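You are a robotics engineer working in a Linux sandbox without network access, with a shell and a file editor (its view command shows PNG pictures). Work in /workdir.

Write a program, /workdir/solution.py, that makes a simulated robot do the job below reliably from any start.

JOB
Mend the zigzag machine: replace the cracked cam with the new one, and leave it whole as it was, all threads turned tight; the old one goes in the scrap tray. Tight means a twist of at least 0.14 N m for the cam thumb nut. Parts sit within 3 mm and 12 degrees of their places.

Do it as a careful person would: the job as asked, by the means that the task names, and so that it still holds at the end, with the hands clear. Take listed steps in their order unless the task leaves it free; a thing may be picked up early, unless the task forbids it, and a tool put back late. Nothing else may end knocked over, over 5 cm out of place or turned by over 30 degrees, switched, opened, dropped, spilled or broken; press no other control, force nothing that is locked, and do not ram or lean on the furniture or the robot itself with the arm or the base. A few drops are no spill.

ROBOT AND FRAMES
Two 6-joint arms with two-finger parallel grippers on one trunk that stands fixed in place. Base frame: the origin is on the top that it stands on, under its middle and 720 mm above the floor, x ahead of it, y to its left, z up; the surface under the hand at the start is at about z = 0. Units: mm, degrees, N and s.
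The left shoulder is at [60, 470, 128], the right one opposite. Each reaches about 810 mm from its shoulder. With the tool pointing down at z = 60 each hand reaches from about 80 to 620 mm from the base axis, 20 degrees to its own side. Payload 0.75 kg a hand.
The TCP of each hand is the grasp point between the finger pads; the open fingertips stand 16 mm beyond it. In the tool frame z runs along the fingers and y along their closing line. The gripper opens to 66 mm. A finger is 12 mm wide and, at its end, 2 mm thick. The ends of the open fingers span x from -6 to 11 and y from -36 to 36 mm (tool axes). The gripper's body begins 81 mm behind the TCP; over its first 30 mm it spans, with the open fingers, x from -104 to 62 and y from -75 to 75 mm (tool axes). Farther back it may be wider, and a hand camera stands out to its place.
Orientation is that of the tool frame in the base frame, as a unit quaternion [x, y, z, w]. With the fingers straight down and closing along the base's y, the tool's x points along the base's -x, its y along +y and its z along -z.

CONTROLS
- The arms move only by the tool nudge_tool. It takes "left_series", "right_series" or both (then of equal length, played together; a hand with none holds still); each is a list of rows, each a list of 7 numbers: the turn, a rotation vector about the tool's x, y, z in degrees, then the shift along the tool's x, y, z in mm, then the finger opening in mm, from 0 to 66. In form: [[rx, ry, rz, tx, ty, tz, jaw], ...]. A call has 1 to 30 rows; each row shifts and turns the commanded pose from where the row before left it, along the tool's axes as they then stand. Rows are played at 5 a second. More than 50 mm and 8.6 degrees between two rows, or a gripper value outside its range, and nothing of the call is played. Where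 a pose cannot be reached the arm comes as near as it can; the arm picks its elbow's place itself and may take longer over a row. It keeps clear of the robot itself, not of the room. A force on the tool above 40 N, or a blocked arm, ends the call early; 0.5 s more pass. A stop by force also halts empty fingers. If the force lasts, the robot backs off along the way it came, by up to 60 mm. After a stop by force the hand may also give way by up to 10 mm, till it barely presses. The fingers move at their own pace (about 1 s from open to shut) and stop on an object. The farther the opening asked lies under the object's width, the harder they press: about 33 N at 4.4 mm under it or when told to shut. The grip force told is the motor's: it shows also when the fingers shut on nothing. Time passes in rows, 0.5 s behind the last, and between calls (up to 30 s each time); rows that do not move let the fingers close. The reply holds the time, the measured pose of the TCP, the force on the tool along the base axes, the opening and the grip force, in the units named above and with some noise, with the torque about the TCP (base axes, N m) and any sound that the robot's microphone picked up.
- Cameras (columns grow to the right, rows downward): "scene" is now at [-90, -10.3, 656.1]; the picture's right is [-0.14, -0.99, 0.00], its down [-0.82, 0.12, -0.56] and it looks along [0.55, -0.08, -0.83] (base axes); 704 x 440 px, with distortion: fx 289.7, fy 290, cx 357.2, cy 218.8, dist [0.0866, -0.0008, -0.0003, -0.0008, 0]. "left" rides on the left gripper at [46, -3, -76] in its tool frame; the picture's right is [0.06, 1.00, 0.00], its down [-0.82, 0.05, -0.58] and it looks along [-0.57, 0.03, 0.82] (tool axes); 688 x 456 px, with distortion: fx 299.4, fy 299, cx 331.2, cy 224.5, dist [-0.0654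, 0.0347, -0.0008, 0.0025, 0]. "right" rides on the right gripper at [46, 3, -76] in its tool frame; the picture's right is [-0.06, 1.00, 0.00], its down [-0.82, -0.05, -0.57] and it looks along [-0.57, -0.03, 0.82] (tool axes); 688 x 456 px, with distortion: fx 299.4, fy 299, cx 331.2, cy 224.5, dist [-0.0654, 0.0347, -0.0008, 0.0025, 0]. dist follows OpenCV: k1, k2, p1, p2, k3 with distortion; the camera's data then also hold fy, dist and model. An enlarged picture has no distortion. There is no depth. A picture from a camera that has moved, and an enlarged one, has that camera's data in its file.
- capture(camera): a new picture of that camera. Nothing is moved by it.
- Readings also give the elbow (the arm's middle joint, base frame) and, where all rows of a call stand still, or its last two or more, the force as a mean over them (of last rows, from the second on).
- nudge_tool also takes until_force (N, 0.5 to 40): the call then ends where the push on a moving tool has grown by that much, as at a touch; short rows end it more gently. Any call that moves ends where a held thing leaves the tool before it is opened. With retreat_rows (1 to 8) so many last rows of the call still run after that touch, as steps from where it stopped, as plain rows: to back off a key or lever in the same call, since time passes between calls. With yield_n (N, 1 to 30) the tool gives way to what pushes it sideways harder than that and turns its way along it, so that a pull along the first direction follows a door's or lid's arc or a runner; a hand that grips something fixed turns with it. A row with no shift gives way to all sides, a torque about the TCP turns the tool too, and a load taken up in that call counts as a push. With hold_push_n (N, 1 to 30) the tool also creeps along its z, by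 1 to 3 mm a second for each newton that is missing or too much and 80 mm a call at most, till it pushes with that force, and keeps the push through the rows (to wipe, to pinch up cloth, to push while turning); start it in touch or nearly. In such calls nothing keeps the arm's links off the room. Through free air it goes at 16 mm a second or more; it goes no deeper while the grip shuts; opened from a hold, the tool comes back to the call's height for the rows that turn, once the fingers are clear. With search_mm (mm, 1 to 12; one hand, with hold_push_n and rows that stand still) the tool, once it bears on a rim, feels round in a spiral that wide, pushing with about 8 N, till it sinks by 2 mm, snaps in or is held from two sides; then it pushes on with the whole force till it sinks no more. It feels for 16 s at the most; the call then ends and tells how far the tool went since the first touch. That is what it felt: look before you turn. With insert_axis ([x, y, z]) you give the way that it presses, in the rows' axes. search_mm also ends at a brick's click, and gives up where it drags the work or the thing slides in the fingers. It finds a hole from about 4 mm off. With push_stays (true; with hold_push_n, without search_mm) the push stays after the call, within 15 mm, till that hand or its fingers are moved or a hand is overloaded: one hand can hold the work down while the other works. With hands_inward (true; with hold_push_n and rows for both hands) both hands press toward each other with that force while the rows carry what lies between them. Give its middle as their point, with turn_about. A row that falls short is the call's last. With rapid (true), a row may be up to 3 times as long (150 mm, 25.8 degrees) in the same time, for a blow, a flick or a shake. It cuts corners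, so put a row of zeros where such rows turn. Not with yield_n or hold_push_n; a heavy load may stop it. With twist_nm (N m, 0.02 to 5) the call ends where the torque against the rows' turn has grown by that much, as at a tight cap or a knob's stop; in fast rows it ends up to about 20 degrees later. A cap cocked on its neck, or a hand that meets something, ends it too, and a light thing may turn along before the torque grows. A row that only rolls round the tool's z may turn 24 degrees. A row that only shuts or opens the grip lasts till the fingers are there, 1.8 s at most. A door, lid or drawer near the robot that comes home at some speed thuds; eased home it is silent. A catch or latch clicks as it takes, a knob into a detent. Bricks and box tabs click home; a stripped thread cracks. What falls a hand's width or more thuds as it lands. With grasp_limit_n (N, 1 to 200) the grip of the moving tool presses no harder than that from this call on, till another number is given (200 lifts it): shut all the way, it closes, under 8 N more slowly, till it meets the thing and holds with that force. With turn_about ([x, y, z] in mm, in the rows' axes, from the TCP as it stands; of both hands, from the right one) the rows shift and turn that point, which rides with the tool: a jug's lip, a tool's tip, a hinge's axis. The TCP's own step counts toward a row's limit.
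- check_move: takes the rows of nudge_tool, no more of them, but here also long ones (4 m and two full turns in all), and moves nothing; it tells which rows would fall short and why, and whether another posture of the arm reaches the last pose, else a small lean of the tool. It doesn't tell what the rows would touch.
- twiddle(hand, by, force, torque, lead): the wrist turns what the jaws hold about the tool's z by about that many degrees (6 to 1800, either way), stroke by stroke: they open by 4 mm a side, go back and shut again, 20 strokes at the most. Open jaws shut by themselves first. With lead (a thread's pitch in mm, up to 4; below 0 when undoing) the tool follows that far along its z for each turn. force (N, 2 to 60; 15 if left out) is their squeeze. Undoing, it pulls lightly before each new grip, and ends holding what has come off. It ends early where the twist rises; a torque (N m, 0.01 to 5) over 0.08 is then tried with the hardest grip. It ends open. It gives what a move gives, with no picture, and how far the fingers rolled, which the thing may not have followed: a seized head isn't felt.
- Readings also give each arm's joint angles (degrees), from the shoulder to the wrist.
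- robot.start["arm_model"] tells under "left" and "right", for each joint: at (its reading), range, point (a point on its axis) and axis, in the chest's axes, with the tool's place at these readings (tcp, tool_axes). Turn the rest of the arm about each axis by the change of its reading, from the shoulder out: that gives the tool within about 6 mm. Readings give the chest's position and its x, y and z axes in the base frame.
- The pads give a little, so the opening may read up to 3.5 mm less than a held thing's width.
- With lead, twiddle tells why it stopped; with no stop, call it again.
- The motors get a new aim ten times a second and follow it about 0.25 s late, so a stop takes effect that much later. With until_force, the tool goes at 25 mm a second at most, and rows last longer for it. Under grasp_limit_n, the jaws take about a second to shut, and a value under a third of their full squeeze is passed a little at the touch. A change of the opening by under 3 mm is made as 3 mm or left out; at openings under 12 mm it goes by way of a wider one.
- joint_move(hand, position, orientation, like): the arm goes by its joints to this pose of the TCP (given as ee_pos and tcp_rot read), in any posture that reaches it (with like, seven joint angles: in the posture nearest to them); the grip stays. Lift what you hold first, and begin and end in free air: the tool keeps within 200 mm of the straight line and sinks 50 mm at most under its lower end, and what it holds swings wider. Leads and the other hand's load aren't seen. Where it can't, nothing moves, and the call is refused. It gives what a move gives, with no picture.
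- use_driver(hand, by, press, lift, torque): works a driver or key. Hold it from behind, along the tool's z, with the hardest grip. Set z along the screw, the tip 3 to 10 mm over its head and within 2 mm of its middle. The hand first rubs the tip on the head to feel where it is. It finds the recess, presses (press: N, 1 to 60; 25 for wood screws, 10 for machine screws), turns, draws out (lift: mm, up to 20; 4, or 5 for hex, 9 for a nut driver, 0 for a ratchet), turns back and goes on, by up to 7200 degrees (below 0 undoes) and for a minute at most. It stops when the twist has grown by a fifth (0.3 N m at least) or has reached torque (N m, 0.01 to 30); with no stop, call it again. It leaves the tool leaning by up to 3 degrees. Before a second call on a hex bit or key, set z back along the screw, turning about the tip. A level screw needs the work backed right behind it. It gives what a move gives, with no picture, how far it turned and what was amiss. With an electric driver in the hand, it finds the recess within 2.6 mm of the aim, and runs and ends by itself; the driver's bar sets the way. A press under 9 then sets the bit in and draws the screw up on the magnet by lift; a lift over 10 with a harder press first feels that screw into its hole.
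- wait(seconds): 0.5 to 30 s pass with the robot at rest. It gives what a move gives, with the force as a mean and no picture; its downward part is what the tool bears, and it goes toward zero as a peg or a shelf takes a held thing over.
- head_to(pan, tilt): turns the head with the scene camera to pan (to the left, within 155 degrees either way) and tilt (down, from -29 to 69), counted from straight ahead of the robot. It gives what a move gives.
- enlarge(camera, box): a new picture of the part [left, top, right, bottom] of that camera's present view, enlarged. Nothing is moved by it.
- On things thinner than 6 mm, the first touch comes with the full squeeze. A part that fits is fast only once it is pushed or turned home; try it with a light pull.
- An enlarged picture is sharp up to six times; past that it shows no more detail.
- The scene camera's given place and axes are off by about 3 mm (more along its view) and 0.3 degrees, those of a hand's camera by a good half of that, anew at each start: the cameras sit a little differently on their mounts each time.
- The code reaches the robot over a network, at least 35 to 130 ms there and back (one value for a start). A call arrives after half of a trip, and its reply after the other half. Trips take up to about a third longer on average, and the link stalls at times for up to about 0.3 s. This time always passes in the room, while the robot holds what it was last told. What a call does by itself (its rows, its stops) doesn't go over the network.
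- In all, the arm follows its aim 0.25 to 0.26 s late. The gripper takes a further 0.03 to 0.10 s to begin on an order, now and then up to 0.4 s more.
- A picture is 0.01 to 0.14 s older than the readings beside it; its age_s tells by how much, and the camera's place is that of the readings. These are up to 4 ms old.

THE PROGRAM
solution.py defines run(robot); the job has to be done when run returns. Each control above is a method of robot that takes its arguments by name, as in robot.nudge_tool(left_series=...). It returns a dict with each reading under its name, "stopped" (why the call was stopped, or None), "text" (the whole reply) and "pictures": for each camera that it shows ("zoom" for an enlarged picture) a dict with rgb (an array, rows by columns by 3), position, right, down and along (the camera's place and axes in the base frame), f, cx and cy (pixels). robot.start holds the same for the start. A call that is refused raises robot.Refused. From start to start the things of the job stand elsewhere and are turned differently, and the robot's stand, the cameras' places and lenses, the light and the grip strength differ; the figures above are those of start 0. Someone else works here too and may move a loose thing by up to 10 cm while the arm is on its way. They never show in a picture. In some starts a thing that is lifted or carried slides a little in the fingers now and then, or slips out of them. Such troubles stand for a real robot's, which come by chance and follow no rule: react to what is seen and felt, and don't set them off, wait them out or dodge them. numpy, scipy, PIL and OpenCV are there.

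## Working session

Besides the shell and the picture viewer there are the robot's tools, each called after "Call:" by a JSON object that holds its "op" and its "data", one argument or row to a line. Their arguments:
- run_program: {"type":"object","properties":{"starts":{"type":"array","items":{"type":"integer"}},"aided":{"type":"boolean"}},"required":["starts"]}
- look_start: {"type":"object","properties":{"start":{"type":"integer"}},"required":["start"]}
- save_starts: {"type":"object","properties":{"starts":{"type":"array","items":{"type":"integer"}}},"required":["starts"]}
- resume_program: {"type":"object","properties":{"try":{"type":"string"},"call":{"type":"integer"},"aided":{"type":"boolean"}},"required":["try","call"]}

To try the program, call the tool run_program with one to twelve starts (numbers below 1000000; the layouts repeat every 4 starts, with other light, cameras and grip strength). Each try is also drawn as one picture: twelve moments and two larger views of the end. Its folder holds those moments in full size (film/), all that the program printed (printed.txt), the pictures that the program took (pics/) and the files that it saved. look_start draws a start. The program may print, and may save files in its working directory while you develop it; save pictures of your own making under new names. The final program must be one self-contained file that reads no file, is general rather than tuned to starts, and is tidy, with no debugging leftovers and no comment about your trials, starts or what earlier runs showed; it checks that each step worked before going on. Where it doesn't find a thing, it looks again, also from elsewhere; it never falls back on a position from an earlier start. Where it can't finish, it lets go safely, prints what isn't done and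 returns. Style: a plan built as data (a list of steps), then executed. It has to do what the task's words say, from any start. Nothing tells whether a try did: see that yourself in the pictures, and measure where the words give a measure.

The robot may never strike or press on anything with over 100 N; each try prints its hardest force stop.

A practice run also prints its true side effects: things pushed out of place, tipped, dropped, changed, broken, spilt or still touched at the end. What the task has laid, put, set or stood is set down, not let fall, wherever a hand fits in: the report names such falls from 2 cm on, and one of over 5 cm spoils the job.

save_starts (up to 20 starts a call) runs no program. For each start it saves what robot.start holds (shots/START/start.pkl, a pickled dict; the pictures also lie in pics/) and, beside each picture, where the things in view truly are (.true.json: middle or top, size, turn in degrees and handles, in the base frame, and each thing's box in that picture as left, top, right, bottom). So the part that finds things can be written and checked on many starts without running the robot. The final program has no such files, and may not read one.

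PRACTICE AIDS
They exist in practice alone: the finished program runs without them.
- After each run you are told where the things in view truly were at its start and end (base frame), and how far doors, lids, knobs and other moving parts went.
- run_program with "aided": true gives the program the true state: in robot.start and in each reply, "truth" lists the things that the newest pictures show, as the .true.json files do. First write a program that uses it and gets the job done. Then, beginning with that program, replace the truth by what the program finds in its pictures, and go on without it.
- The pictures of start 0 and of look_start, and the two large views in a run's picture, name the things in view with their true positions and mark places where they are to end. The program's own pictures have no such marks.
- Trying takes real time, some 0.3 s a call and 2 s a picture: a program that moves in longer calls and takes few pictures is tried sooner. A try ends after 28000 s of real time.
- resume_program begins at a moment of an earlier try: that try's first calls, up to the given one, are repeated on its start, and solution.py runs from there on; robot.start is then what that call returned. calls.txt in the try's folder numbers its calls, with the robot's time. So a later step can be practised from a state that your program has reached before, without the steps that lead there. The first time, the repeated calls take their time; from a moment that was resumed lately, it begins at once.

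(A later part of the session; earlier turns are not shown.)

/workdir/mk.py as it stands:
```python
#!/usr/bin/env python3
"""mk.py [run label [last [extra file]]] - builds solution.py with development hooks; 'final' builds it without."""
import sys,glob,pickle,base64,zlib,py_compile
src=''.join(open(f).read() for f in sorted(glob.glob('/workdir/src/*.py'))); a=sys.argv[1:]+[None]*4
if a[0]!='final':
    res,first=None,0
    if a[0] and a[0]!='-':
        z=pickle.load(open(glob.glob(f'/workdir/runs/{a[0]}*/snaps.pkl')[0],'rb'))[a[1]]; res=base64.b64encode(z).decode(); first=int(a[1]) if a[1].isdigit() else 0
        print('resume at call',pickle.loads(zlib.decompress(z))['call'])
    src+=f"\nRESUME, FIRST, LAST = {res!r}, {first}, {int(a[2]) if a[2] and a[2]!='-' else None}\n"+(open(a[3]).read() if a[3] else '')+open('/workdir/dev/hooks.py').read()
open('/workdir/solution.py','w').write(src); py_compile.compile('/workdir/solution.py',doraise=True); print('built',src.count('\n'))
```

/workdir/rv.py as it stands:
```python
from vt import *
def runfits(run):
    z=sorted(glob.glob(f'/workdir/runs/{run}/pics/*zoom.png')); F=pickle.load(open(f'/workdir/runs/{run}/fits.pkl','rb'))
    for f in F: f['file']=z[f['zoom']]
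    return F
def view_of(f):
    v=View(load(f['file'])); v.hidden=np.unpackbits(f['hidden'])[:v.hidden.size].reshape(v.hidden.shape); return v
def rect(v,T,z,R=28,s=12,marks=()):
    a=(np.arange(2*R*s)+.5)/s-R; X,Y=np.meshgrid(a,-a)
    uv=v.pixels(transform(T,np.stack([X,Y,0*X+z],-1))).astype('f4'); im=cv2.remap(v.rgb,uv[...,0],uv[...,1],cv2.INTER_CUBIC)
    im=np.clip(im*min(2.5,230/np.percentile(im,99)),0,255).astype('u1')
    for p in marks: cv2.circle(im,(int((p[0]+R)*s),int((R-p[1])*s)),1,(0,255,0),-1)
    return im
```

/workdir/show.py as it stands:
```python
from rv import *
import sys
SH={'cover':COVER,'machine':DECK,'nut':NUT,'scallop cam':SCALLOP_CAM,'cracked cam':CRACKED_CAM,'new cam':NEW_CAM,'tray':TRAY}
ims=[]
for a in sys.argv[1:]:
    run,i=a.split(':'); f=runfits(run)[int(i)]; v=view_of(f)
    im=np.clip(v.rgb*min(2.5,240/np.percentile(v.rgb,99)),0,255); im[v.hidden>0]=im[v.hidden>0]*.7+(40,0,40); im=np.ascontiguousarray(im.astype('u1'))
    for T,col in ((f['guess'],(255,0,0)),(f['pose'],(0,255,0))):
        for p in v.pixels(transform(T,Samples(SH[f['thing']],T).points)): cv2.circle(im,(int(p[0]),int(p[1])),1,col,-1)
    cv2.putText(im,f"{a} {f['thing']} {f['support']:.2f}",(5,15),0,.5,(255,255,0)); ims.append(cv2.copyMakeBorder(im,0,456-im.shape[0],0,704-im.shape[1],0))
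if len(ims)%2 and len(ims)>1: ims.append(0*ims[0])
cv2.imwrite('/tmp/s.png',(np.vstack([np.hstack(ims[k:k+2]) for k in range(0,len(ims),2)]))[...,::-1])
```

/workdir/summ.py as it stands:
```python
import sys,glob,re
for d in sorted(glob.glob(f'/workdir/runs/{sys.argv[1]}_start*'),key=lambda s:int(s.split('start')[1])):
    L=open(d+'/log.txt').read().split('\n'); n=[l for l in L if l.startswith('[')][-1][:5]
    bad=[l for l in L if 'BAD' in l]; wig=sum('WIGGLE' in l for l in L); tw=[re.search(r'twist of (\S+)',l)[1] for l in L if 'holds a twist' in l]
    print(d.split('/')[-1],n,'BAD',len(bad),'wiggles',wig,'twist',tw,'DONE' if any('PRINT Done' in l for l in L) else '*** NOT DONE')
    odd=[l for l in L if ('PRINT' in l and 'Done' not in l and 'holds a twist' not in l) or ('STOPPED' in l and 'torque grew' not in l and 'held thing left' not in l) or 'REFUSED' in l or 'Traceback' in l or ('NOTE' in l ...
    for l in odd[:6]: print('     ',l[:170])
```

View /tmp/s.png

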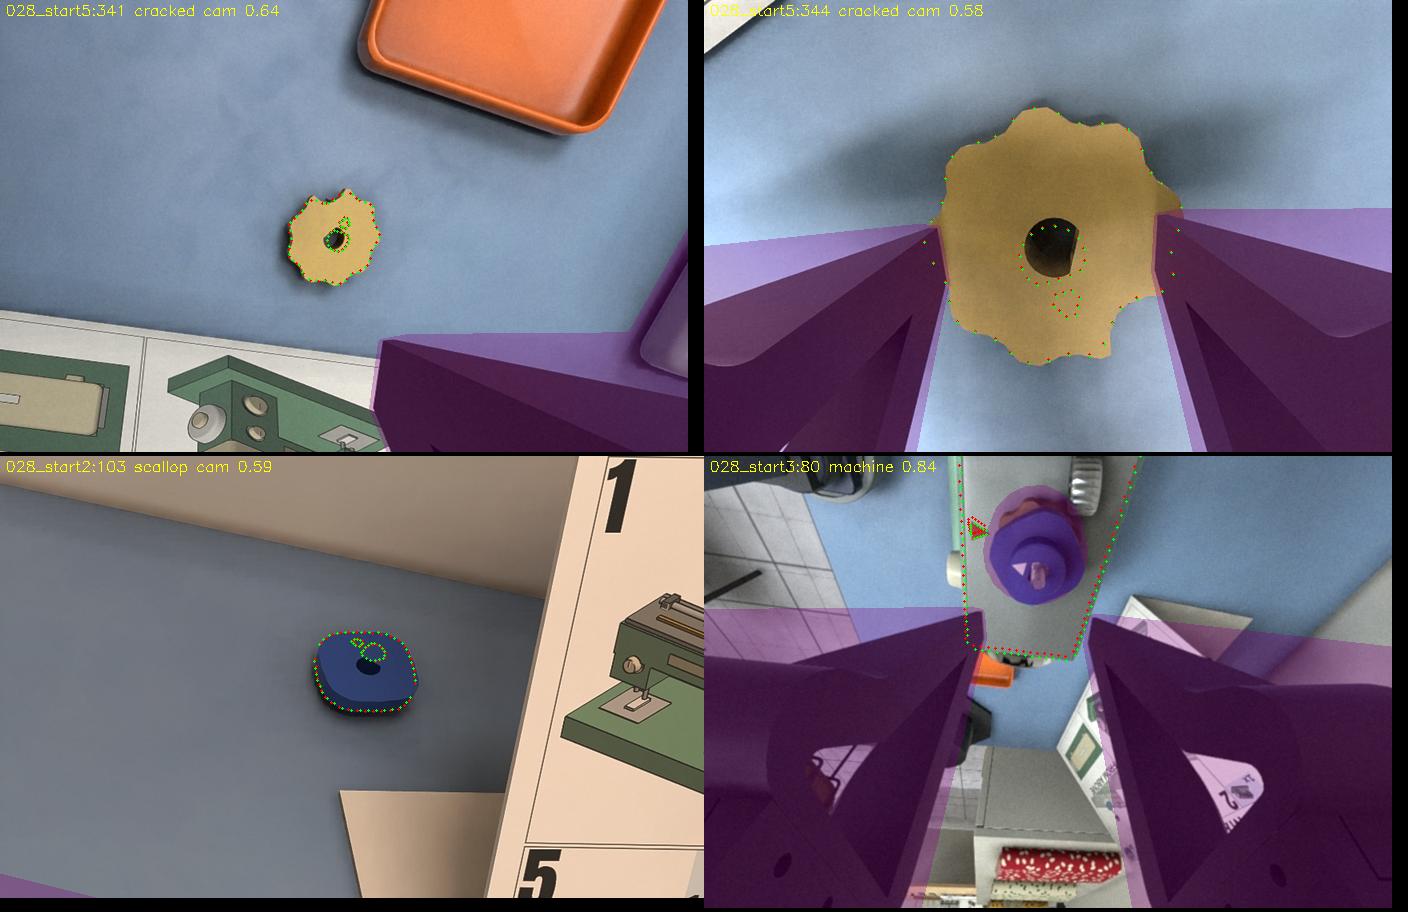

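```bash
cd /workdir && cat slips.py; for r in 021 022 023 025 026 027 029; do python3 slips.py $r 2>&1 | cut -c1-200; done | head -70
```

```text
import pickle,glob,sys,re
for d in sorted(glob.glob(f'runs/{sys.argv[1]}_start*')):
    C=pickle.load(open(d+'/calls.pkl','rb')); L=open(d+'/log.txt').read()
    for i,(c,k,r) in enumerate(C):
        if r.get('stopped') and 'held thing' in r['stopped']:
            s='left' if 'left_series' in k else 'right'; nxt=re.findall(r'by scene: ok.*(TRUE.*)',L[L.index('[%3d]'%(i+1)):])
            print(d[5:],i+1,'from',next(C[i-j][2][s+'_ee_pos'] for j in range(1,9) if s+'_ee_pos' in C[i-j][2]),'at',r[s+'_ee_pos'],len(k[s+'_series']),r['stopped'][:17],re.search(r'PRINT (.*?):',L[L.index('[%3d]'%(i+1)):])[1])
022_start4 393 from [199.9, 3.1, 250.0] at [211.3, 4.4, 249.2] 14 stopped in row 12 screw the thumb nut on tight
023_start10 400 from [193.6, 2.3, 255.8] at [204.5, 5.7, 256.4] 17 stopped in row 7  screw the thumb nut on tight
023_start5 384 from [192.2, -2.2, 253.1] at [205.7, 6.7, 252.6] 24 stopped in row 16 screw the thumb nut on tight
023_start6 393 from [191.5, 0.7, 254.1] at [205.8, -1.5, 257.7] 18 stopped in row 16 screw the thumb nut on tight
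023_start7 31 from [195.8, 53.7, 273.5] at [195.3, 55.7, 313.4] 15 stopped in row 8  take the cover off
023_start8 399 from [203.4, 0.5, 246.7] at [211.8, -1.1, 249.7] 11 stopped in row 7  screw the thumb nut on tight
026_start23 477 from [477.0, 453.1, 100.0] at [477.7, 454.5, 187.1] 30 stopped in row 4  put the cover back
026_start23 497 from [479.4, 453.3, 80.6] at [477.6, 452.9, 101.5] 6 stopped in row 6  put the cover back
026_start28 150 from [332.0, 488.9, 174.3] at [331.6, 483.4, 53.2] 7 stopped in row 7  take the scallop cam off
026_start32 114 from [197.9, 1.3, 260.3] at [197.5, 2.2, 266.1] 3 stopped in row 3  undo the thumb nut
026_start32 144 from [193.2, -0.3, 256.1] at [183.9, -4.6, 257.3] 14 stopped in row 7  undo the thumb nut
026_start33 317 from [355.2, 383.4, 18.6] at [356.1, 383.7, 39.7] 6 stopped in row 6  screw the thumb nut on tight
029_start38 445 from [477.0, 446.7, 100.7] at [476.5, 447.0, 314.3] 30 stopped in row 10 put the cover back
029_start54 447 from [559.7, 424.0, 100.4] at [556.3, 422.7, 230.7] 30 stopped in row 6  put the cover back
029_start56 454 from [527.4, 437.0, 79.1] at [526.9, 437.6, 97.3] 6 stopped in row 6  put the cover back
```

```bash
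cd /workdir && ./mk.py
```

```text
built 1678
```

Call:
{"op": "run_program", "data": {
  "starts": [69,70,71,72,73,74,75,76,77,78,79,80],
  "aided": true
}}

```text
start 69: the program ran to its end; ended at 704 s after 479 calls; force stops 0; side effects: none; picture: runs/032_start69/film.png
truly, at the start (base frame, mm): new cam middle [165.0, 320.0, 8.0], turned -65.0 degrees; top cover middle [195.0, 57.0, 230.0], turned -90.0 degrees; scrap tray top [145.0, -260.0, 4.0], turned -90.0 degrees; leaflet middle [425.0, -315.0, 133.0], turned -81.0 degrees; fabric bolt middle [360.0, -800.0, 203.0], turned -91.0 degrees; scrap tray middle [145.0, -260.0, 13.0], turned -90.0 degrees
truly, at the end (base frame, mm): top cover middle [195.0, 57.0, 230.0], turned -90.0 degrees; cracked cam middle [147.0, -255.0, 12.0], turned -111.0 degrees; scrap tray top [145.0, -260.0, 4.0], turned -90.0 degrees; leaflet middle [425.0, -315.0, 133.0], turned -81.0 degrees; fabric bolt middle [360.0, -800.0, 203.0], turned -91.0 degrees; scrap tray middle [145.0, -260.0, 13.0], turned -90.0 degrees
the nut holds a twist of 0.25 N m
Done: the new cam is in, the machine is whole and the cracked cam lies in the tray.

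start 70: the program ran to its end; ended at 776 s after 541 calls; force stops 0; side effects: none; picture: runs/032_start70/film.png
truly, at the start (base frame, mm): new cam middle [165.0, 320.0, 8.0], turned -65.0 degrees; top cover middle [195.0, 57.0, 230.0], turned -90.0 degrees; scrap tray top [145.0, -260.0, 4.0], turned -90.0 degrees; leaflet middle [464.0, -315.0, 133.0], turned -74.0 degrees; fabric bolt middle [360.0, -800.0, 203.0], turned -91.0 degrees; scrap tray middle [145.0, -260.0, 13.0], turned -90.0 degrees
truly, at the end (base frame, mm): top cover middle [195.0, 57.0, 230.0], turned -90.0 degrees; cracked cam middle [151.0, -259.0, 12.0], turned -111.0 degrees; scrap tray top [145.0, -260.0, 4.0], turned -90.0 degrees; leaflet middle [464.0, -315.0, 133.0], turned -74.0 degrees; fabric bolt middle [360.0, -800.0, 203.0], turned -91.0 degrees; scrap tray middle [145.0, -260.0, 13.0], turned -90.0 degrees
the nut holds a twist of 0.24 N m
Done: the new cam is in, the machine is whole and the cracked cam lies in the tray.

start 71: the program ran to its end; ended at 704 s after 492 calls; force stops 0; side effects: none; picture: runs/032_start71/film.png
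truly, at the start (base frame, mm): new cam middle [165.0, 320.0, 8.0], turned -65.0 degrees; top cover middle [195.0, 57.0, 230.0], turned -90.0 degrees; scrap tray top [145.0, -260.0, 4.0], turned -90.0 degrees; leaflet middle [427.0, -336.0, 133.0], turned -93.0 degrees; fabric bolt middle [360.0, -800.0, 203.0], turned -91.0 degrees; scrap tray middle [145.0, -260.0, 13.0], turned -90.0 degrees
truly, at the end (base frame, mm): top cover middle [195.0, 58.0, 230.0], turned -90.0 degrees; cracked cam middle [145.0, -256.0, 12.0], turned -110.0 degrees; scrap tray top [145.0, -260.0, 4.0], turned -90.0 degrees; leaflet middle [427.0, -336.0, 133.0], turned -93.0 degrees; fabric bolt middle [360.0, -800.0, 203.0], turned -91.0 degrees; scrap tray middle [145.0, -260.0, 13.0], turned -90.0 degrees
take the cover off: the left arm was stopped: stopped in row 8 (left hand): the held thing left the tool; the commanded pose is now the measured one
the nut holds a twist of 0.24 N m
Done: the new cam is in, the machine is whole and the cracked cam lies in the tray.

start 72: the program ran to its end; ended at 676 s after 481 calls; force stops 0; side effects: none; picture: runs/032_start72/film.png
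truly, at the start (base frame, mm): new cam middle [165.0, 320.0, 8.0], turned -65.0 degrees; top cover middle [195.0, 57.0, 230.0], turned -90.0 degrees; scrap tray top [145.0, -260.0, 4.0], turned -90.0 degrees; leaflet middle [411.0, -307.0, 133.0], turned -86.0 degrees; fabric bolt middle [360.0, -800.0, 203.0], turned -91.0 degrees; scrap tray middle [145.0, -260.0, 13.0], turned -90.0 degrees
truly, at the end (base frame, mm): top cover middle [196.0, 58.0, 230.0], turned -90.0 degrees; cracked cam middle [149.0, -256.0, 12.0], turned -112.0 degrees; scrap tray top [145.0, -260.0, 4.0], turned -90.0 degrees; leaflet middle [411.0, -307.0, 133.0], turned -86.0 degrees; fabric bolt middle [360.0, -800.0, 203.0], turned -91.0 degrees; scrap tray middle [145.0, -260.0, 13.0], turned -90.0 degrees
the nut holds a twist of 0.21 N m
Done: the new cam is in, the machine is whole and the cracked cam lies in the tray.

start 73: the program ran to its end; ended at 672 s after 487 calls; force stops 0; side effects: none; picture: runs/032_start73/film.png
truly, at the start (base frame, mm): new cam middle [165.0, 320.0, 8.0], turned -65.0 degrees; top cover middle [195.0, 57.0, 230.0], turned -90.0 degrees; scrap tray top [145.0, -260.0, 4.0], turned -90.0 degrees; leaflet middle [425.0, -315.0, 133.0], turned -81.0 degrees; fabric bolt middle [360.0, -800.0, 203.0], turned -91.0 degrees; scrap tray middle [145.0, -260.0, 13.0], turned -90.0 degrees
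truly, at the end (base frame, mm): top cover middle [196.0, 58.0, 230.0], turned -90.0 degrees; cracked cam middle [147.0, -256.0, 12.0], turned -111.0 degrees; scrap tray top [145.0, -260.0, 4.0], turned -90.0 degrees; leaflet middle [425.0, -315.0, 133.0], turned -81.0 degrees; fabric bolt middle [360.0, -800.0, 203.0], turned -91.0 degrees; scrap tray middle [145.0, -260.0, 13.0], turned -90.0 degrees
the nut holds a twist of 0.27 N m
Done: the new cam is in, the machine is whole and the cracked cam lies in the tray.

start 74: the program ran to its end; ended at 719 s after 486 calls; force stops 0; side effects: none; picture: runs/032_start74/film.png
truly, at the start (base frame, mm): new cam middle [165.0, 320.0, 8.0], turned -65.0 degrees; top cover middle [195.0, 57.0, 230.0], turned -90.0 degrees; scrap tray top [145.0, -260.0, 4.0], turned -90.0 degrees; leaflet middle [464.0, -315.0, 133.0], turned -74.0 degrees; fabric bolt middle [360.0, -800.0, 203.0], turned -91.0 degrees; scrap tray middle [145.0, -260.0, 13.0], turned -90.0 degrees
truly, at the end (base frame, mm): top cover middle [194.0, 57.0, 230.0], turned -90.0 degrees; cracked cam middle [149.0, -257.0, 12.0], turned -111.0 degrees; scrap tray top [145.0, -260.0, 4.0], turned -90.0 degrees; leaflet middle [464.0, -315.0, 133.0], turned -74.0 degrees; fabric bolt middle [360.0, -800.0, 203.0], turned -91.0 degrees; scrap tray middle [145.0, -260.0, 13.0], turned -90.0 degrees
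the nut holds a twist of 0.26 N m
Done: the new cam is in, the machine is whole and the cracked cam lies in the tray.

start 75: the program ran to its end; ended at 681 s after 485 calls; force stops 0; side effects: none; picture: runs/032_start75/film.png
truly, at the start (base frame, mm): new cam middle [165.0, 320.0, 8.0], turned -65.0 degrees; top cover middle [195.0, 57.0, 230.0], turned -90.0 degrees; scrap tray top [145.0, -260.0, 4.0], turned -90.0 degrees; leaflet middle [427.0, -336.0, 133.0], turned -93.0 degrees; fabric bolt middle [360.0, -800.0, 203.0], turned -91.0 degrees; scrap tray middle [145.0, -260.0, 13.0], turned -90.0 degrees
truly, at the end (base frame, mm): top cover middle [195.0, 58.0, 230.0], turned -90.0 degrees; cracked cam middle [149.0, -254.0, 12.0], turned -111.0 degrees; scrap tray top [145.0, -260.0, 4.0], turned -90.0 degrees; leaflet middle [427.0, -336.0, 133.0], turned -93.0 degrees; fabric bolt middle [360.0, -800.0, 203.0], turned -91.0 degrees; scrap tray middle [145.0, -260.0, 13.0], turned -90.0 degrees
the nut holds a twist of 0.26 N m
Done: the new cam is in, the machine is whole and the cracked cam lies in the tray.

start 76: the program ran to its end; ended at 691 s after 470 calls; force stops 0; side effects: none; picture: runs/032_start76/film.png
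truly, at the start (base frame, mm): new cam middle [165.0, 320.0, 8.0], turned -65.0 degrees; top cover middle [195.0, 57.0, 230.0], turned -90.0 degrees; scrap tray top [145.0, -260.0, 4.0], turned -90.0 degrees; leaflet middle [411.0, -307.0, 133.0], turned -86.0 degrees; fabric bolt middle [360.0, -800.0, 203.0], turned -91.0 degrees; scrap tray middle [145.0, -260.0, 13.0], turned -90.0 degrees
truly, at the end (base frame, mm): top cover middle [196.0, 57.0, 230.0], turned -90.0 degrees; cracked cam middle [147.0, -255.0, 12.0], turned -111.0 degrees; scrap tray top [145.0, -260.0, 4.0], turned -90.0 degrees; leaflet middle [411.0, -307.0, 133.0], turned -86.0 degrees; fabric bolt middle [360.0, -800.0, 203.0], turned -91.0 degrees; scrap tray middle [145.0, -260.0, 13.0], turned -90.0 degrees
the nut holds a twist of 0.26 N m
Done: the new cam is in, the machine is whole and the cracked cam lies in the tray.

start 77: the program ran to its end; ended at 656 s after 461 calls; force stops 0; side effects: none; picture: runs/032_start77/film.png
truly, at the start (base frame, mm): new cam middle [165.0, 320.0, 8.0], turned -65.0 degrees; top cover middle [195.0, 57.0, 230.0], turned -90.0 degrees; scrap tray top [145.0, -260.0, 4.0], turned -90.0 degrees; leaflet middle [425.0, -315.0, 133.0], turned -81.0 degrees; fabric bolt middle [360.0, -800.0, 203.0], turned -91.0 degrees; scrap tray middle [145.0, -260.0, 13.0], turned -90.0 degrees
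truly, at the end (base frame, mm): top cover middle [195.0, 57.0, 230.0], turned -90.0 degrees; cracked cam middle [147.0, -255.0, 12.0], turned -111.0 degrees; scrap tray top [145.0, -260.0, 4.0], turned -90.0 degrees; leaflet middle [425.0, -315.0, 133.0], turned -81.0 degrees; fabric bolt middle [360.0, -800.0, 203.0], turned -91.0 degrees; scrap tray middle [145.0, -260.0, 13.0], turned -90.0 degrees
the nut holds a twist of 0.22 N m
Done: the new cam is in, the machine is whole and the cracked cam lies in the tray.

start 78: the program ran to its end; ended at 685 s after 478 calls; force stops 0; side effects: none; picture: runs/032_start78/film.png
truly, at the start (base frame, mm): new cam middle [165.0, 320.0, 8.0], turned -65.0 degrees; top cover middle [195.0, 57.0, 230.0], turned -90.0 degrees; scrap tray top [145.0, -260.0, 4.0], turned -90.0 degrees; leaflet middle [464.0, -315.0, 133.0], turned -74.0 degrees; fabric bolt middle [360.0, -800.0, 203.0], turned -91.0 degrees; scrap tray middle [145.0, -260.0, 13.0], turned -90.0 degrees
truly, at the end (base frame, mm): top cover middle [195.0, 57.0, 230.0], turned -90.0 degrees; cracked cam middle [151.0, -258.0, 12.0], turned -112.0 degrees; scrap tray top [145.0, -260.0, 4.0], turned -90.0 degrees; leaflet middle [464.0, -315.0, 133.0], turned -74.0 degrees; fabric bolt middle [360.0, -800.0, 203.0], turned -91.0 degrees; scrap tray middle [145.0, -260.0, 13.0], turned -90.0 degrees
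the nut holds a twist of 0.21 N m
Done: the new cam is in, the machine is whole and the cracked cam lies in the tray.

start 79: the program ran to its end; ended at 1142 s after 717 calls; force stops 0; side effects: none; picture: runs/032_start79/film.png
truly, at the start (base frame, mm): new cam middle [165.0, 320.0, 8.0], turned -65.0 degrees; top cover middle [195.0, 57.0, 230.0], turned -90.0 degrees; scrap tray top [145.0, -260.0, 4.0], turned -90.0 degrees; leaflet middle [427.0, -336.0, 133.0], turned -93.0 degrees; fabric bolt middle [360.0, -800.0, 203.0], turned -91.0 degrees; scrap tray middle [145.0, -260.0, 13.0], turned -90.0 degrees
truly, at the end (base frame, mm): top cover middle [195.0, 57.0, 230.0], turned -90.0 degrees; cracked cam middle [147.0, -257.0, 12.0], turned -110.0 degrees; scrap tray top [145.0, -260.0, 4.0], turned -90.0 degrees; leaflet middle [427.0, -336.0, 133.0], turned -93.0 degrees; fabric bolt middle [360.0, -800.0, 203.0], turned -91.0 degrees; scrap tray middle [145.0, -260.0, 13.0], turned -90.0 degrees
take the scallop cam off: the left arm was stopped: stopped in row 5 (left hand): the held thing left the tool; the commanded pose is now the measured one
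fit the new cam: the new cam is not where it was
the nut holds a twist of 0.22 N m
Done: the new cam is in, the machine is whole and the cracked cam lies in the tray.

start 80: the program ran to its end; ended at 728 s after 501 calls; force stops 0; side effects: none; picture: runs/032_start80/film.png
truly, at the start (base frame, mm): new cam middle [165.0, 320.0, 8.0], turned -65.0 degrees; top cover middle [195.0, 57.0, 230.0], turned -90.0 degrees; scrap tray top [145.0, -260.0, 4.0], turned -90.0 degrees; leaflet middle [411.0, -307.0, 133.0], turned -86.0 degrees; fabric bolt middle [360.0, -800.0, 203.0], turned -91.0 degrees; scrap tray middle [145.0, -260.0, 13.0], turned -90.0 degrees
truly, at the end (base frame, mm): top cover middle [195.0, 57.0, 230.0], turned -90.0 degrees; cracked cam middle [149.0, -256.0, 12.0], turned -110.0 degrees; scrap tray top [145.0, -260.0, 4.0], turned -90.0 degrees; leaflet middle [411.0, -307.0, 133.0], turned -86.0 degrees; fabric bolt middle [360.0, -800.0, 203.0], turned -91.0 degrees; scrap tray middle [145.0, -260.0, 13.0], turned -90.0 degrees
put the scallop cam back: the scallop cam is not where it was
the nut holds a twist of 0.27 N m
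Done: the new cam is in, the machine is whole and the cracked cam lies in the tray.
```

```bash
cd /workdir && python3 summ.py 032; python3 slips.py 032; grep -n "PRINT\|=== STEP\|BAD" runs/032_start79/log.txt | cut -c1-190 | head -60
```

```text
032_start69 [479] BAD 1 wiggles 1 twist ['0.25'] DONE
032_start70 [541] BAD 0 wiggles 2 twist ['0.24'] DONE
032_start71 [492] BAD 2 wiggles 0 twist ['0.24'] DONE
      [ 30] NOTE nudge_tool {} | stopped in row 8 (left hand): the held thing left the tool; the commanded pose is now the measured one
      [ 30] PRINT take the cover off: the left arm was stopped: stopped in row 8 (left hand): the held thing left the tool; the commanded pose is now the measured one
032_start72 [481] BAD 0 wiggles 0 twist ['0.21'] DONE
032_start73 [487] BAD 0 wiggles 0 twist ['0.27'] DONE
032_start74 [486] BAD 1 wiggles 3 twist ['0.26'] DONE
032_start75 [485] BAD 0 wiggles 0 twist ['0.26'] DONE
032_start76 [470] BAD 0 wiggles 1 twist ['0.26'] DONE
032_start77 [461] BAD 0 wiggles 0 twist ['0.22'] DONE
032_start78 [478] BAD 0 wiggles 0 twist ['0.21'] DONE
032_start79 [717] BAD 126 wiggles 1 twist ['0.22'] DONE
      [218] NOTE nudge_tool {} | stopped in row 5 (left hand): the held thing left the tool; the commanded pose is now the measured one
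      [218] PRINT take the scallop cam off: the left arm was stopped: stopped in row 5 (left hand): the held thing left the tool; the commanded pose is now the measured one
      [371] PRINT fit the new cam: the new cam is not where it was
032_start80 [501] BAD 4 wiggles 0 twist ['0.27'] DONE
      [262] PRINT put the scallop cam back: the scallop cam is not where it was
032_start71 30 from [195.2, 54.7, 274.6] at [195.4, 55.8, 316.0] 15 stopped in row 8  take the cover off
032_start79 218 from [194.6, 0.6, 245.9] at [194.1, 2.4, 271.0] 8 stopped in row 5  take the scallop cam off
2:[  0] === STEP 0 find the machine, the new cam and the tray t 0.0 cpu 1
7:[ 16]   see#5 tray by scene: BAD sup 0.30 n 24 sh [0.3] step [ 2.6 -2.  -2.2  0.2  0.4  2. ] m2 4.1  TRUE [145.0, -260.0, 13.0] yaw 0.0 tilt 0 z [0.0, 25.0]
9:[ 18]   see#7 tray by scene: BAD sup 0.54 n 43 sh [0.54] step [ 2.1 25.2 -5.9  0.4  0.8  3. ] m2 29.2  TRUE [145.0, -260.0, 13.0] yaw 0.0 tilt 0 z [0.0, 25.0]
10:[ 23]   see#8 tray by scene: BAD sup 0.07 n 6 sh [0.07] step [ 0.4  4.5  0.   0.  -0.  -2.3] m2 0.5  TRUE [145.0, -260.0, 13.0] yaw 0.0 tilt 0 z [0.0, 25.0]
11:[ 24]   see#9 tray by scene: BAD sup 0.13 n 5 sh [0.13] step [-1.2 -7.7 -0.1 -0.  -0.  -5.6] m2 1.9  TRUE [145.0, -260.0, 13.0] yaw 0.0 tilt 0 z [0.0, 25.0]
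12:[ 25]   see#10 tray by scene: BAD sup 0.27 n 15 sh [0.27] step [ 5.7 -1.6 -0.1  0.  -0.  -1.3] m2 0.8  TRUE [145.0, -260.0, 13.0] yaw 0.0 tilt 0 z [0.0, 25.0]
13:[ 31]   see#11 tray by scene: BAD sup 0.50 n 40 sh [0.5] step [ 0.9 10.3  0.1 -0.1 -0.  -6.1] m2 3.2  TRUE [145.0, -260.0, 13.0] yaw 0.0 tilt 0 z [0.0, 25.0]
14:[ 32]   see#12 tray by scene: BAD sup 0.50 n 40 sh [0.5] step [ 2.7 34.8 -0.3  0.1  0.   6.1] m2 28.5  TRUE [145.0, -260.0, 13.0] yaw 0.0 tilt 0 z [0.0, 25.0]
15:[ 33]   see#13 tray by scene: BAD sup 0.50 n 40 sh [0.5] step [32.6  6.8  0.2 -0.1 -0.1 -6.1] m2 26.3  TRUE [145.0, -260.0, 13.0] yaw 0.0 tilt 0 z [0.0, 25.0]
16:[ 34]   see#14 tray by scene: BAD sup 0.12 n 10 sh [0.12] step [-0.   0.  -0.  -0.   0.   6.2] m2 0.6  TRUE [145.0, -260.0, 13.0] yaw 0.0 tilt 0 z [0.0, 25.0]
17:[ 36]   see#15 tray by scene: BAD sup 0.50 n 40 sh [0.5] step [-0.1 -1.   0.1 -0.1 -0.   5.9] m2 0.8  TRUE [145.0, -260.0, 13.0] yaw 0.0 tilt 0 z [0.0, 25.0]
18:[ 37]   see#16 tray by scene: BAD sup 0.50 n 40 sh [0.5] step [  3.3 -27.1   0.3  -0.1  -0.   -6. ] m2 17.6  TRUE [145.0, -260.0, 13.0] yaw 0.0 tilt 0 z [0.0, 25.0]
19:[ 38]   see#17 tray by scene: BAD sup 0.50 n 40 sh [0.5] step [24.7  8.   0.2 -0.1 -0.1  5.9] m2 16.2  TRUE [145.0, -260.0, 13.0] yaw 0.0 tilt 0 z [0.0, 25.0]
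20:[ 39]   see#18 tray by scene: BAD sup 0.47 n 38 sh [0.47] step [ -2.7 -21.3  -0.1  -0.   -0.   -0. ] m2 10.5  TRUE [145.0, -260.0, 13.0] yaw 0.0 tilt 0 z [0.0, 25.0]
21:[ 41]   see#19 tray by scene: BAD sup 0.39 n 31 sh [0.39] step [-2.6 -3.5  0.2 -0.1 -0.   3.3] m2 0.6  TRUE [145.0, -260.0, 13.0] yaw 0.0 tilt 0 z [0.0, 25.0]
22:[ 42]   see#20 tray by scene: BAD sup 0.39 n 31 sh [0.39] step [ 1.4 22.3 -0.3 -0.   0.   3.3] m2 11.4  TRUE [145.0, -260.0, 13.0] yaw 0.0 tilt 0 z [0.0, 25.0]
23:[ 43]   see#21 tray by scene: BAD sup 0.34 n 27 sh [0.34] step [-1.5  4.1 -0.3  0.   0.   3.4] m2 0.7  TRUE [145.0, -260.0, 13.0] yaw 0.0 tilt 0 z [0.0, 25.0]
24:[ 44]   see#22 tray by scene: BAD sup 0.31 n 25 sh [0.31] step [-0.4 -2.5  0.1 -0.  -0.   3.2] m2 0.3  TRUE [145.0, -260.0, 13.0] yaw 0.0 tilt 0 z [0.0, 25.0]
25:[ 46]   see#23 tray by scene: BAD sup 0.30 n 24 sh [0.3] step [ 1.8  0.1 -0.2  0.   0.  -7.8] m2 1.1  TRUE [145.0, -260.0, 13.0] yaw 0.0 tilt 0 z [0.0, 25.0]
26:[ 47]   see#24 tray by scene: BAD sup 0.34 n 27 sh [0.34] step [-3.6 -5.8 -0.1  0.   0.   3.4] m2 1.2  TRUE [145.0, -260.0, 13.0] yaw 0.0 tilt 0 z [0.0, 25.0]
27:[ 48]   see#25 tray by scene: BAD sup 0.39 n 31 sh [0.39] step [-5.8  2.4 -0.  -0.   0.   5.8] m2 1.4  TRUE [145.0, -260.0, 13.0] yaw 0.0 tilt 0 z [0.0, 25.0]
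28:[ 49]   see#26 tray by scene: BAD sup 0.39 n 25 sh [0.39] step [-2.2  3.1  0.  -0.  -0.   3.3] m2 0.5  TRUE [145.0, -260.0, 13.0] yaw 0.0 tilt 0 z [0.0, 25.0]
31:[ 56]   see#27 tray by left: BAD sup 0.33 n 26 sh [0.33] step [ 1.6 31.   0.7  3.4 -0.4  3.1] m2 1.5  TRUE [145.0, -260.0, 13.0] yaw 0.0 tilt 0 z [0.0, 25.0]
32:[ 57]   see#28 tray by left: BAD sup 0.30 n 24 sh [0.3] step [ 1.5  3.7  0.6  0.4 -0.2  2. ] m2 0.1  TRUE [145.0, -260.0, 13.0] yaw 0.0 tilt 0 z [0.0, 25.0]
33:[ 58]   see#29 tray by left: BAD sup 0.32 n 15 sh [0.32] step [ 3.5  2.7 -2.9  0.  -0.1  1.8] m2 0.2  TRUE [145.0, -260.0, 13.0] yaw 0.0 tilt 0 z [0.0, 25.0]
34:[ 59]   see#30 tray by left: BAD sup 0.30 n 24 sh [0.3] step [  9.6 -49.4  -4.7  -5.5  -0.6   0.2] m2 3.4  TRUE [145.0, -260.0, 13.0] yaw 0.0 tilt 0 z [0.0, 25.0]
36:[ 62]   see#31 tray by left: BAD sup 0.20 n 7 sh [0.2] step [-0.7  0.9 -0.7  0.1  0.3  4.4] m2 0.3  TRUE [145.0, -260.0, 13.0] yaw 0.0 tilt 0 z [0.0, 25.0]
37:[ 63]   see#32 tray by left: BAD sup 0.17 n 6 sh [0.17] step [ -6.4 -36.   16.6  -4.3   0.5   4.3] m2 2.2  TRUE [145.0, -260.0, 13.0] yaw 0.0 tilt 0 z [0.0, 25.0]
41:[ 66] === STEP 1 take the cover off t 103.2 cpu 73
43:[ 68]   see#35 tray by scene: BAD sup 0.11 n 9 sh [0.11] step [-2.6  3.2 -0.   0.  -0.  -5.8] m2 5.6  TRUE [145.0, -260.0, 13.0] yaw 0.0 tilt 0 z [0.0, 25.0]
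44:[ 70]   see#36 tray by scene: BAD sup 0.41 n 33 sh [0.41] step [ 0.6 -4.6 -0.1 -0.  -0.   6. ] m2 1.1  TRUE [145.0, -260.0, 13.0] yaw 0.0 tilt 0 z [0.0, 25.0]
45:[ 71]   see#37 tray by scene: BAD sup 0.34 n 27 sh [0.34] step [ -5.2 -10.2   0.1   0.    0.   -0.2] m2 3.0  TRUE [145.0, -260.0, 13.0] yaw 0.0 tilt 0 z [0.0, 25.0]
46:[ 72]   see#38 tray by scene: BAD sup 0.40 n 32 sh [0.4] step [-4.7 -7.5  0.1  0.   0.  -1.7] m2 1.9  TRUE [145.0, -260.0, 13.0] yaw 0.0 tilt 0 z [0.0, 25.0]
47:[ 73]   see#39 tray by scene: BAD sup 0.51 n 36 sh [0.51] step [-0.3 -3.2 -0.1  0.  -0.  -6. ] m2 0.8  TRUE [145.0, -260.0, 13.0] yaw 0.0 tilt 0 z [0.0, 25.0]
49:[ 76]   see#41 tray by scene: BAD sup 0.35 n 21 sh [0.35] step [ 1.4 -2.2 -0.2 -0.   0.1  0.9] m2 0.3  TRUE [145.0, -260.0, 13.0] yaw 0.0 tilt 0 z [0.0, 25.0]
51:[ 78]   see#43 tray by scene: BAD sup 0.45 n 36 sh [0.45] step [ -5.4 -17.2  -0.5  -0.    0.1   0.1] m2 7.1  TRUE [145.0, -260.0, 13.0] yaw 0.0 tilt 0 z [0.0, 25.0]
56:[ 83]   see#45 cover by left: BAD sup 0.67 n 44 sh [0.65 0.73] step [28.3 -6.2  6.7 -2.3 -0.1  7.5] m2 43.3  TRUE [195.0, 57.0, 230.0] yaw 0.0 tilt 0 z [190.0, 270.0]
69:[ 97]   see#50 cover by left: BAD sup 0.10 n 5 sh [0.   0.33] step [-0.1  0.1 -0.2 -0.6 -0.1 -1.8] m2 0.4  TRUE [506.0, 426.0, 57.0] yaw 23.0 tilt 2 z [13.0, 101.0]
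78:[103] === STEP 2 undo the thumb nut t 165.6 cpu 99
92:[112]   see#56 machine by left: BAD sup 0.40 n 21 sh [0.11 0.2  1.  ] step [  1.7 -19.4   7.6  -2.4  -0.6   0.5] m2 15.6  
95:[115]   see#58 machine by left: BAD sup 0.21 n 13 sh [0.23 0.   0.27] step [ 0.2 -0.4  0.1 -0.1 -0.   0.1] m2 0.1  
99:[119]   see#60 machine by left: BAD sup 0.45 n 21 sh [0.19 0.   1.  ] step [ 2.4 -2.9  0.1 -0.3 -0.2  1.1] m2 6.7  
180:[197] === STEP 3 take the scallop cam off t 324.2 cpu 114
193:[208]   see#78 machine by left: BAD sup 0.44 n 21 sh [0.13 0.   1.  ] step [ 1.5 -8.9  3.9 -1.2 -0.2  0.4] m2 4.7  
205:[218] PRINT take the scallop cam off: the left arm was stopped: stopped in row 5 (left hand): the held thing left the tool; the commanded pose is now the measured one
207:[220] === STEP 3 take the scallop cam off t 365.5 cpu 128
219:[229]   see#90 machine by left: BAD sup 0.49 n 24 sh [0.27 0.   1.  ] step [ 3.7 -3.2  2.2 -0.5 -0.3  0.5] m2 1.7  
242:[249] === STEP 4 lay the cracked cam in the scrap tray t 414.2 cpu 143
243:[251]   see#99 tray by scene: BAD sup 0.41 n 33 sh [0.41] step [-0.3 -5.9 -0.1 -0.  -0.   6.5] m2 1.5  TRUE [145.0, -260.0, 13.0] yaw 0.0 tilt 0 z [0.0, 25.0]
244:[252]   see#100 tray by scene: BAD sup 0.38 n 30 sh [0.38] step [ -4.3 -11.1   0.1   0.   -0.    0.3] m2 3.4  TRUE [145.0, -260.0, 13.0] yaw 0.0 tilt 0 z [0.0, 25.0]
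245:[253]   see#101 tray by scene: BAD sup 0.50 n 35 sh [0.5] step [-0.9 -4.  -0.   0.  -0.  -5.5] m2 0.9  TRUE [145.0, -260.0, 13.0] yaw 0.0 tilt 0 z [0.0, 25.0]
248:[257]   see#104 tray by scene: BAD sup 0.38 n 23 sh [0.38] step [ 1.   0.8 -0.3  0.   0.1  1.9] m2 0.3  TRUE [145.0, -260.0, 13.0] yaw 0.0 tilt 0 z [0.0, 25.0]
249:[258]   see#105 tray by scene: BAD sup 0.40 n 32 sh [0.4] step [  2.9 -14.5   0.    0.   -0.  -11.6] m2 7.0  TRUE [145.0, -260.0, 13.0] yaw 0.0 tilt 0 z [0.0, 25.0]
250:[263]   see#106 tray by scene: BAD sup 0.07 n 6 sh [0.07] step [ 4.8  1.1 -0.  -0.  -0.  -2.5] m2 0.7  TRUE [145.0, -260.0, 13.0] yaw 0.0 tilt 0 z [0.0, 25.0]
251:[264]   see#107 tray by scene: BAD sup 0.27 n 15 sh [0.27] step [ 5.4  3.4 -0.  -0.   0.  -0.2] m2 1.0  TRUE [145.0, -260.0, 13.0] yaw 0.0 tilt 0 z [0.0, 25.0]
252:[265]   see#108 tray by scene: BAD sup 0.38 n 30 sh [0.38] step [-4.9 -8.4  0.   0.   0.   0.4] m2 2.3  TRUE [145.0, -260.0, 13.0] yaw 0.0 tilt 0 z [0.0, 25.0]
253:[266]   see#109 tray by scene: BAD sup 0.11 n 4 sh [0.11] step [ 2.   0.3 -0.  -0.  -0.  -5. ] m2 0.5  TRUE [145.0, -260.0, 13.0] yaw 0.0 tilt 0 z [0.0, 25.0]
254:[272]   see#110 tray by scene: BAD sup 0.50 n 40 sh [0.5] step [ 3.3 10.3  0.  -0.1 -0.  -5.5] m2 3.4  TRUE [145.0, -260.0, 13.0] yaw 0.0 tilt 0 z [0.0, 25.0]
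255:[273]   see#111 tray by scene: BAD sup 0.50 n 40 sh [0.5] step [-0.3 36.5 -0.  -0.1 -0.  -5.5] m2 32.1  TRUE [145.0, -260.0, 13.0] yaw 0.0 tilt 0 z [0.0, 25.0]
256:[274]   see#112 tray by scene: BAD sup 0.44 n 35 sh [0.44] step [-5.6 -7.3 -0.  -0.   0.   0.2] m2 2.0  TRUE [145.0, -260.0, 13.0] yaw 0.0 tilt 0 z [0.0, 25.0]
```

```bash
cd /workdir && python3 show.py 032_start79:5 032_start79:11 032_start79:56 032_start79:60 && python3 - <<'EOF'
import cv2,numpy as np
a=cv2.imread('/workdir/runs/032_start79/film/03_'+[f for f in __import__('os').listdir('/workdir/runs/032_start79/film') if f.startswith('03_')][0][3:]); s=cv2.imread('/tmp/s.png')
a=cv2.copyMakeBorder(cv2.resize(a,(704,440)),0,0,0,s.shape[1]-704,0); cv2.imwrite('/tmp/s.png',np.vstack([s,a]))
EOF
```

```text
(no output)
```

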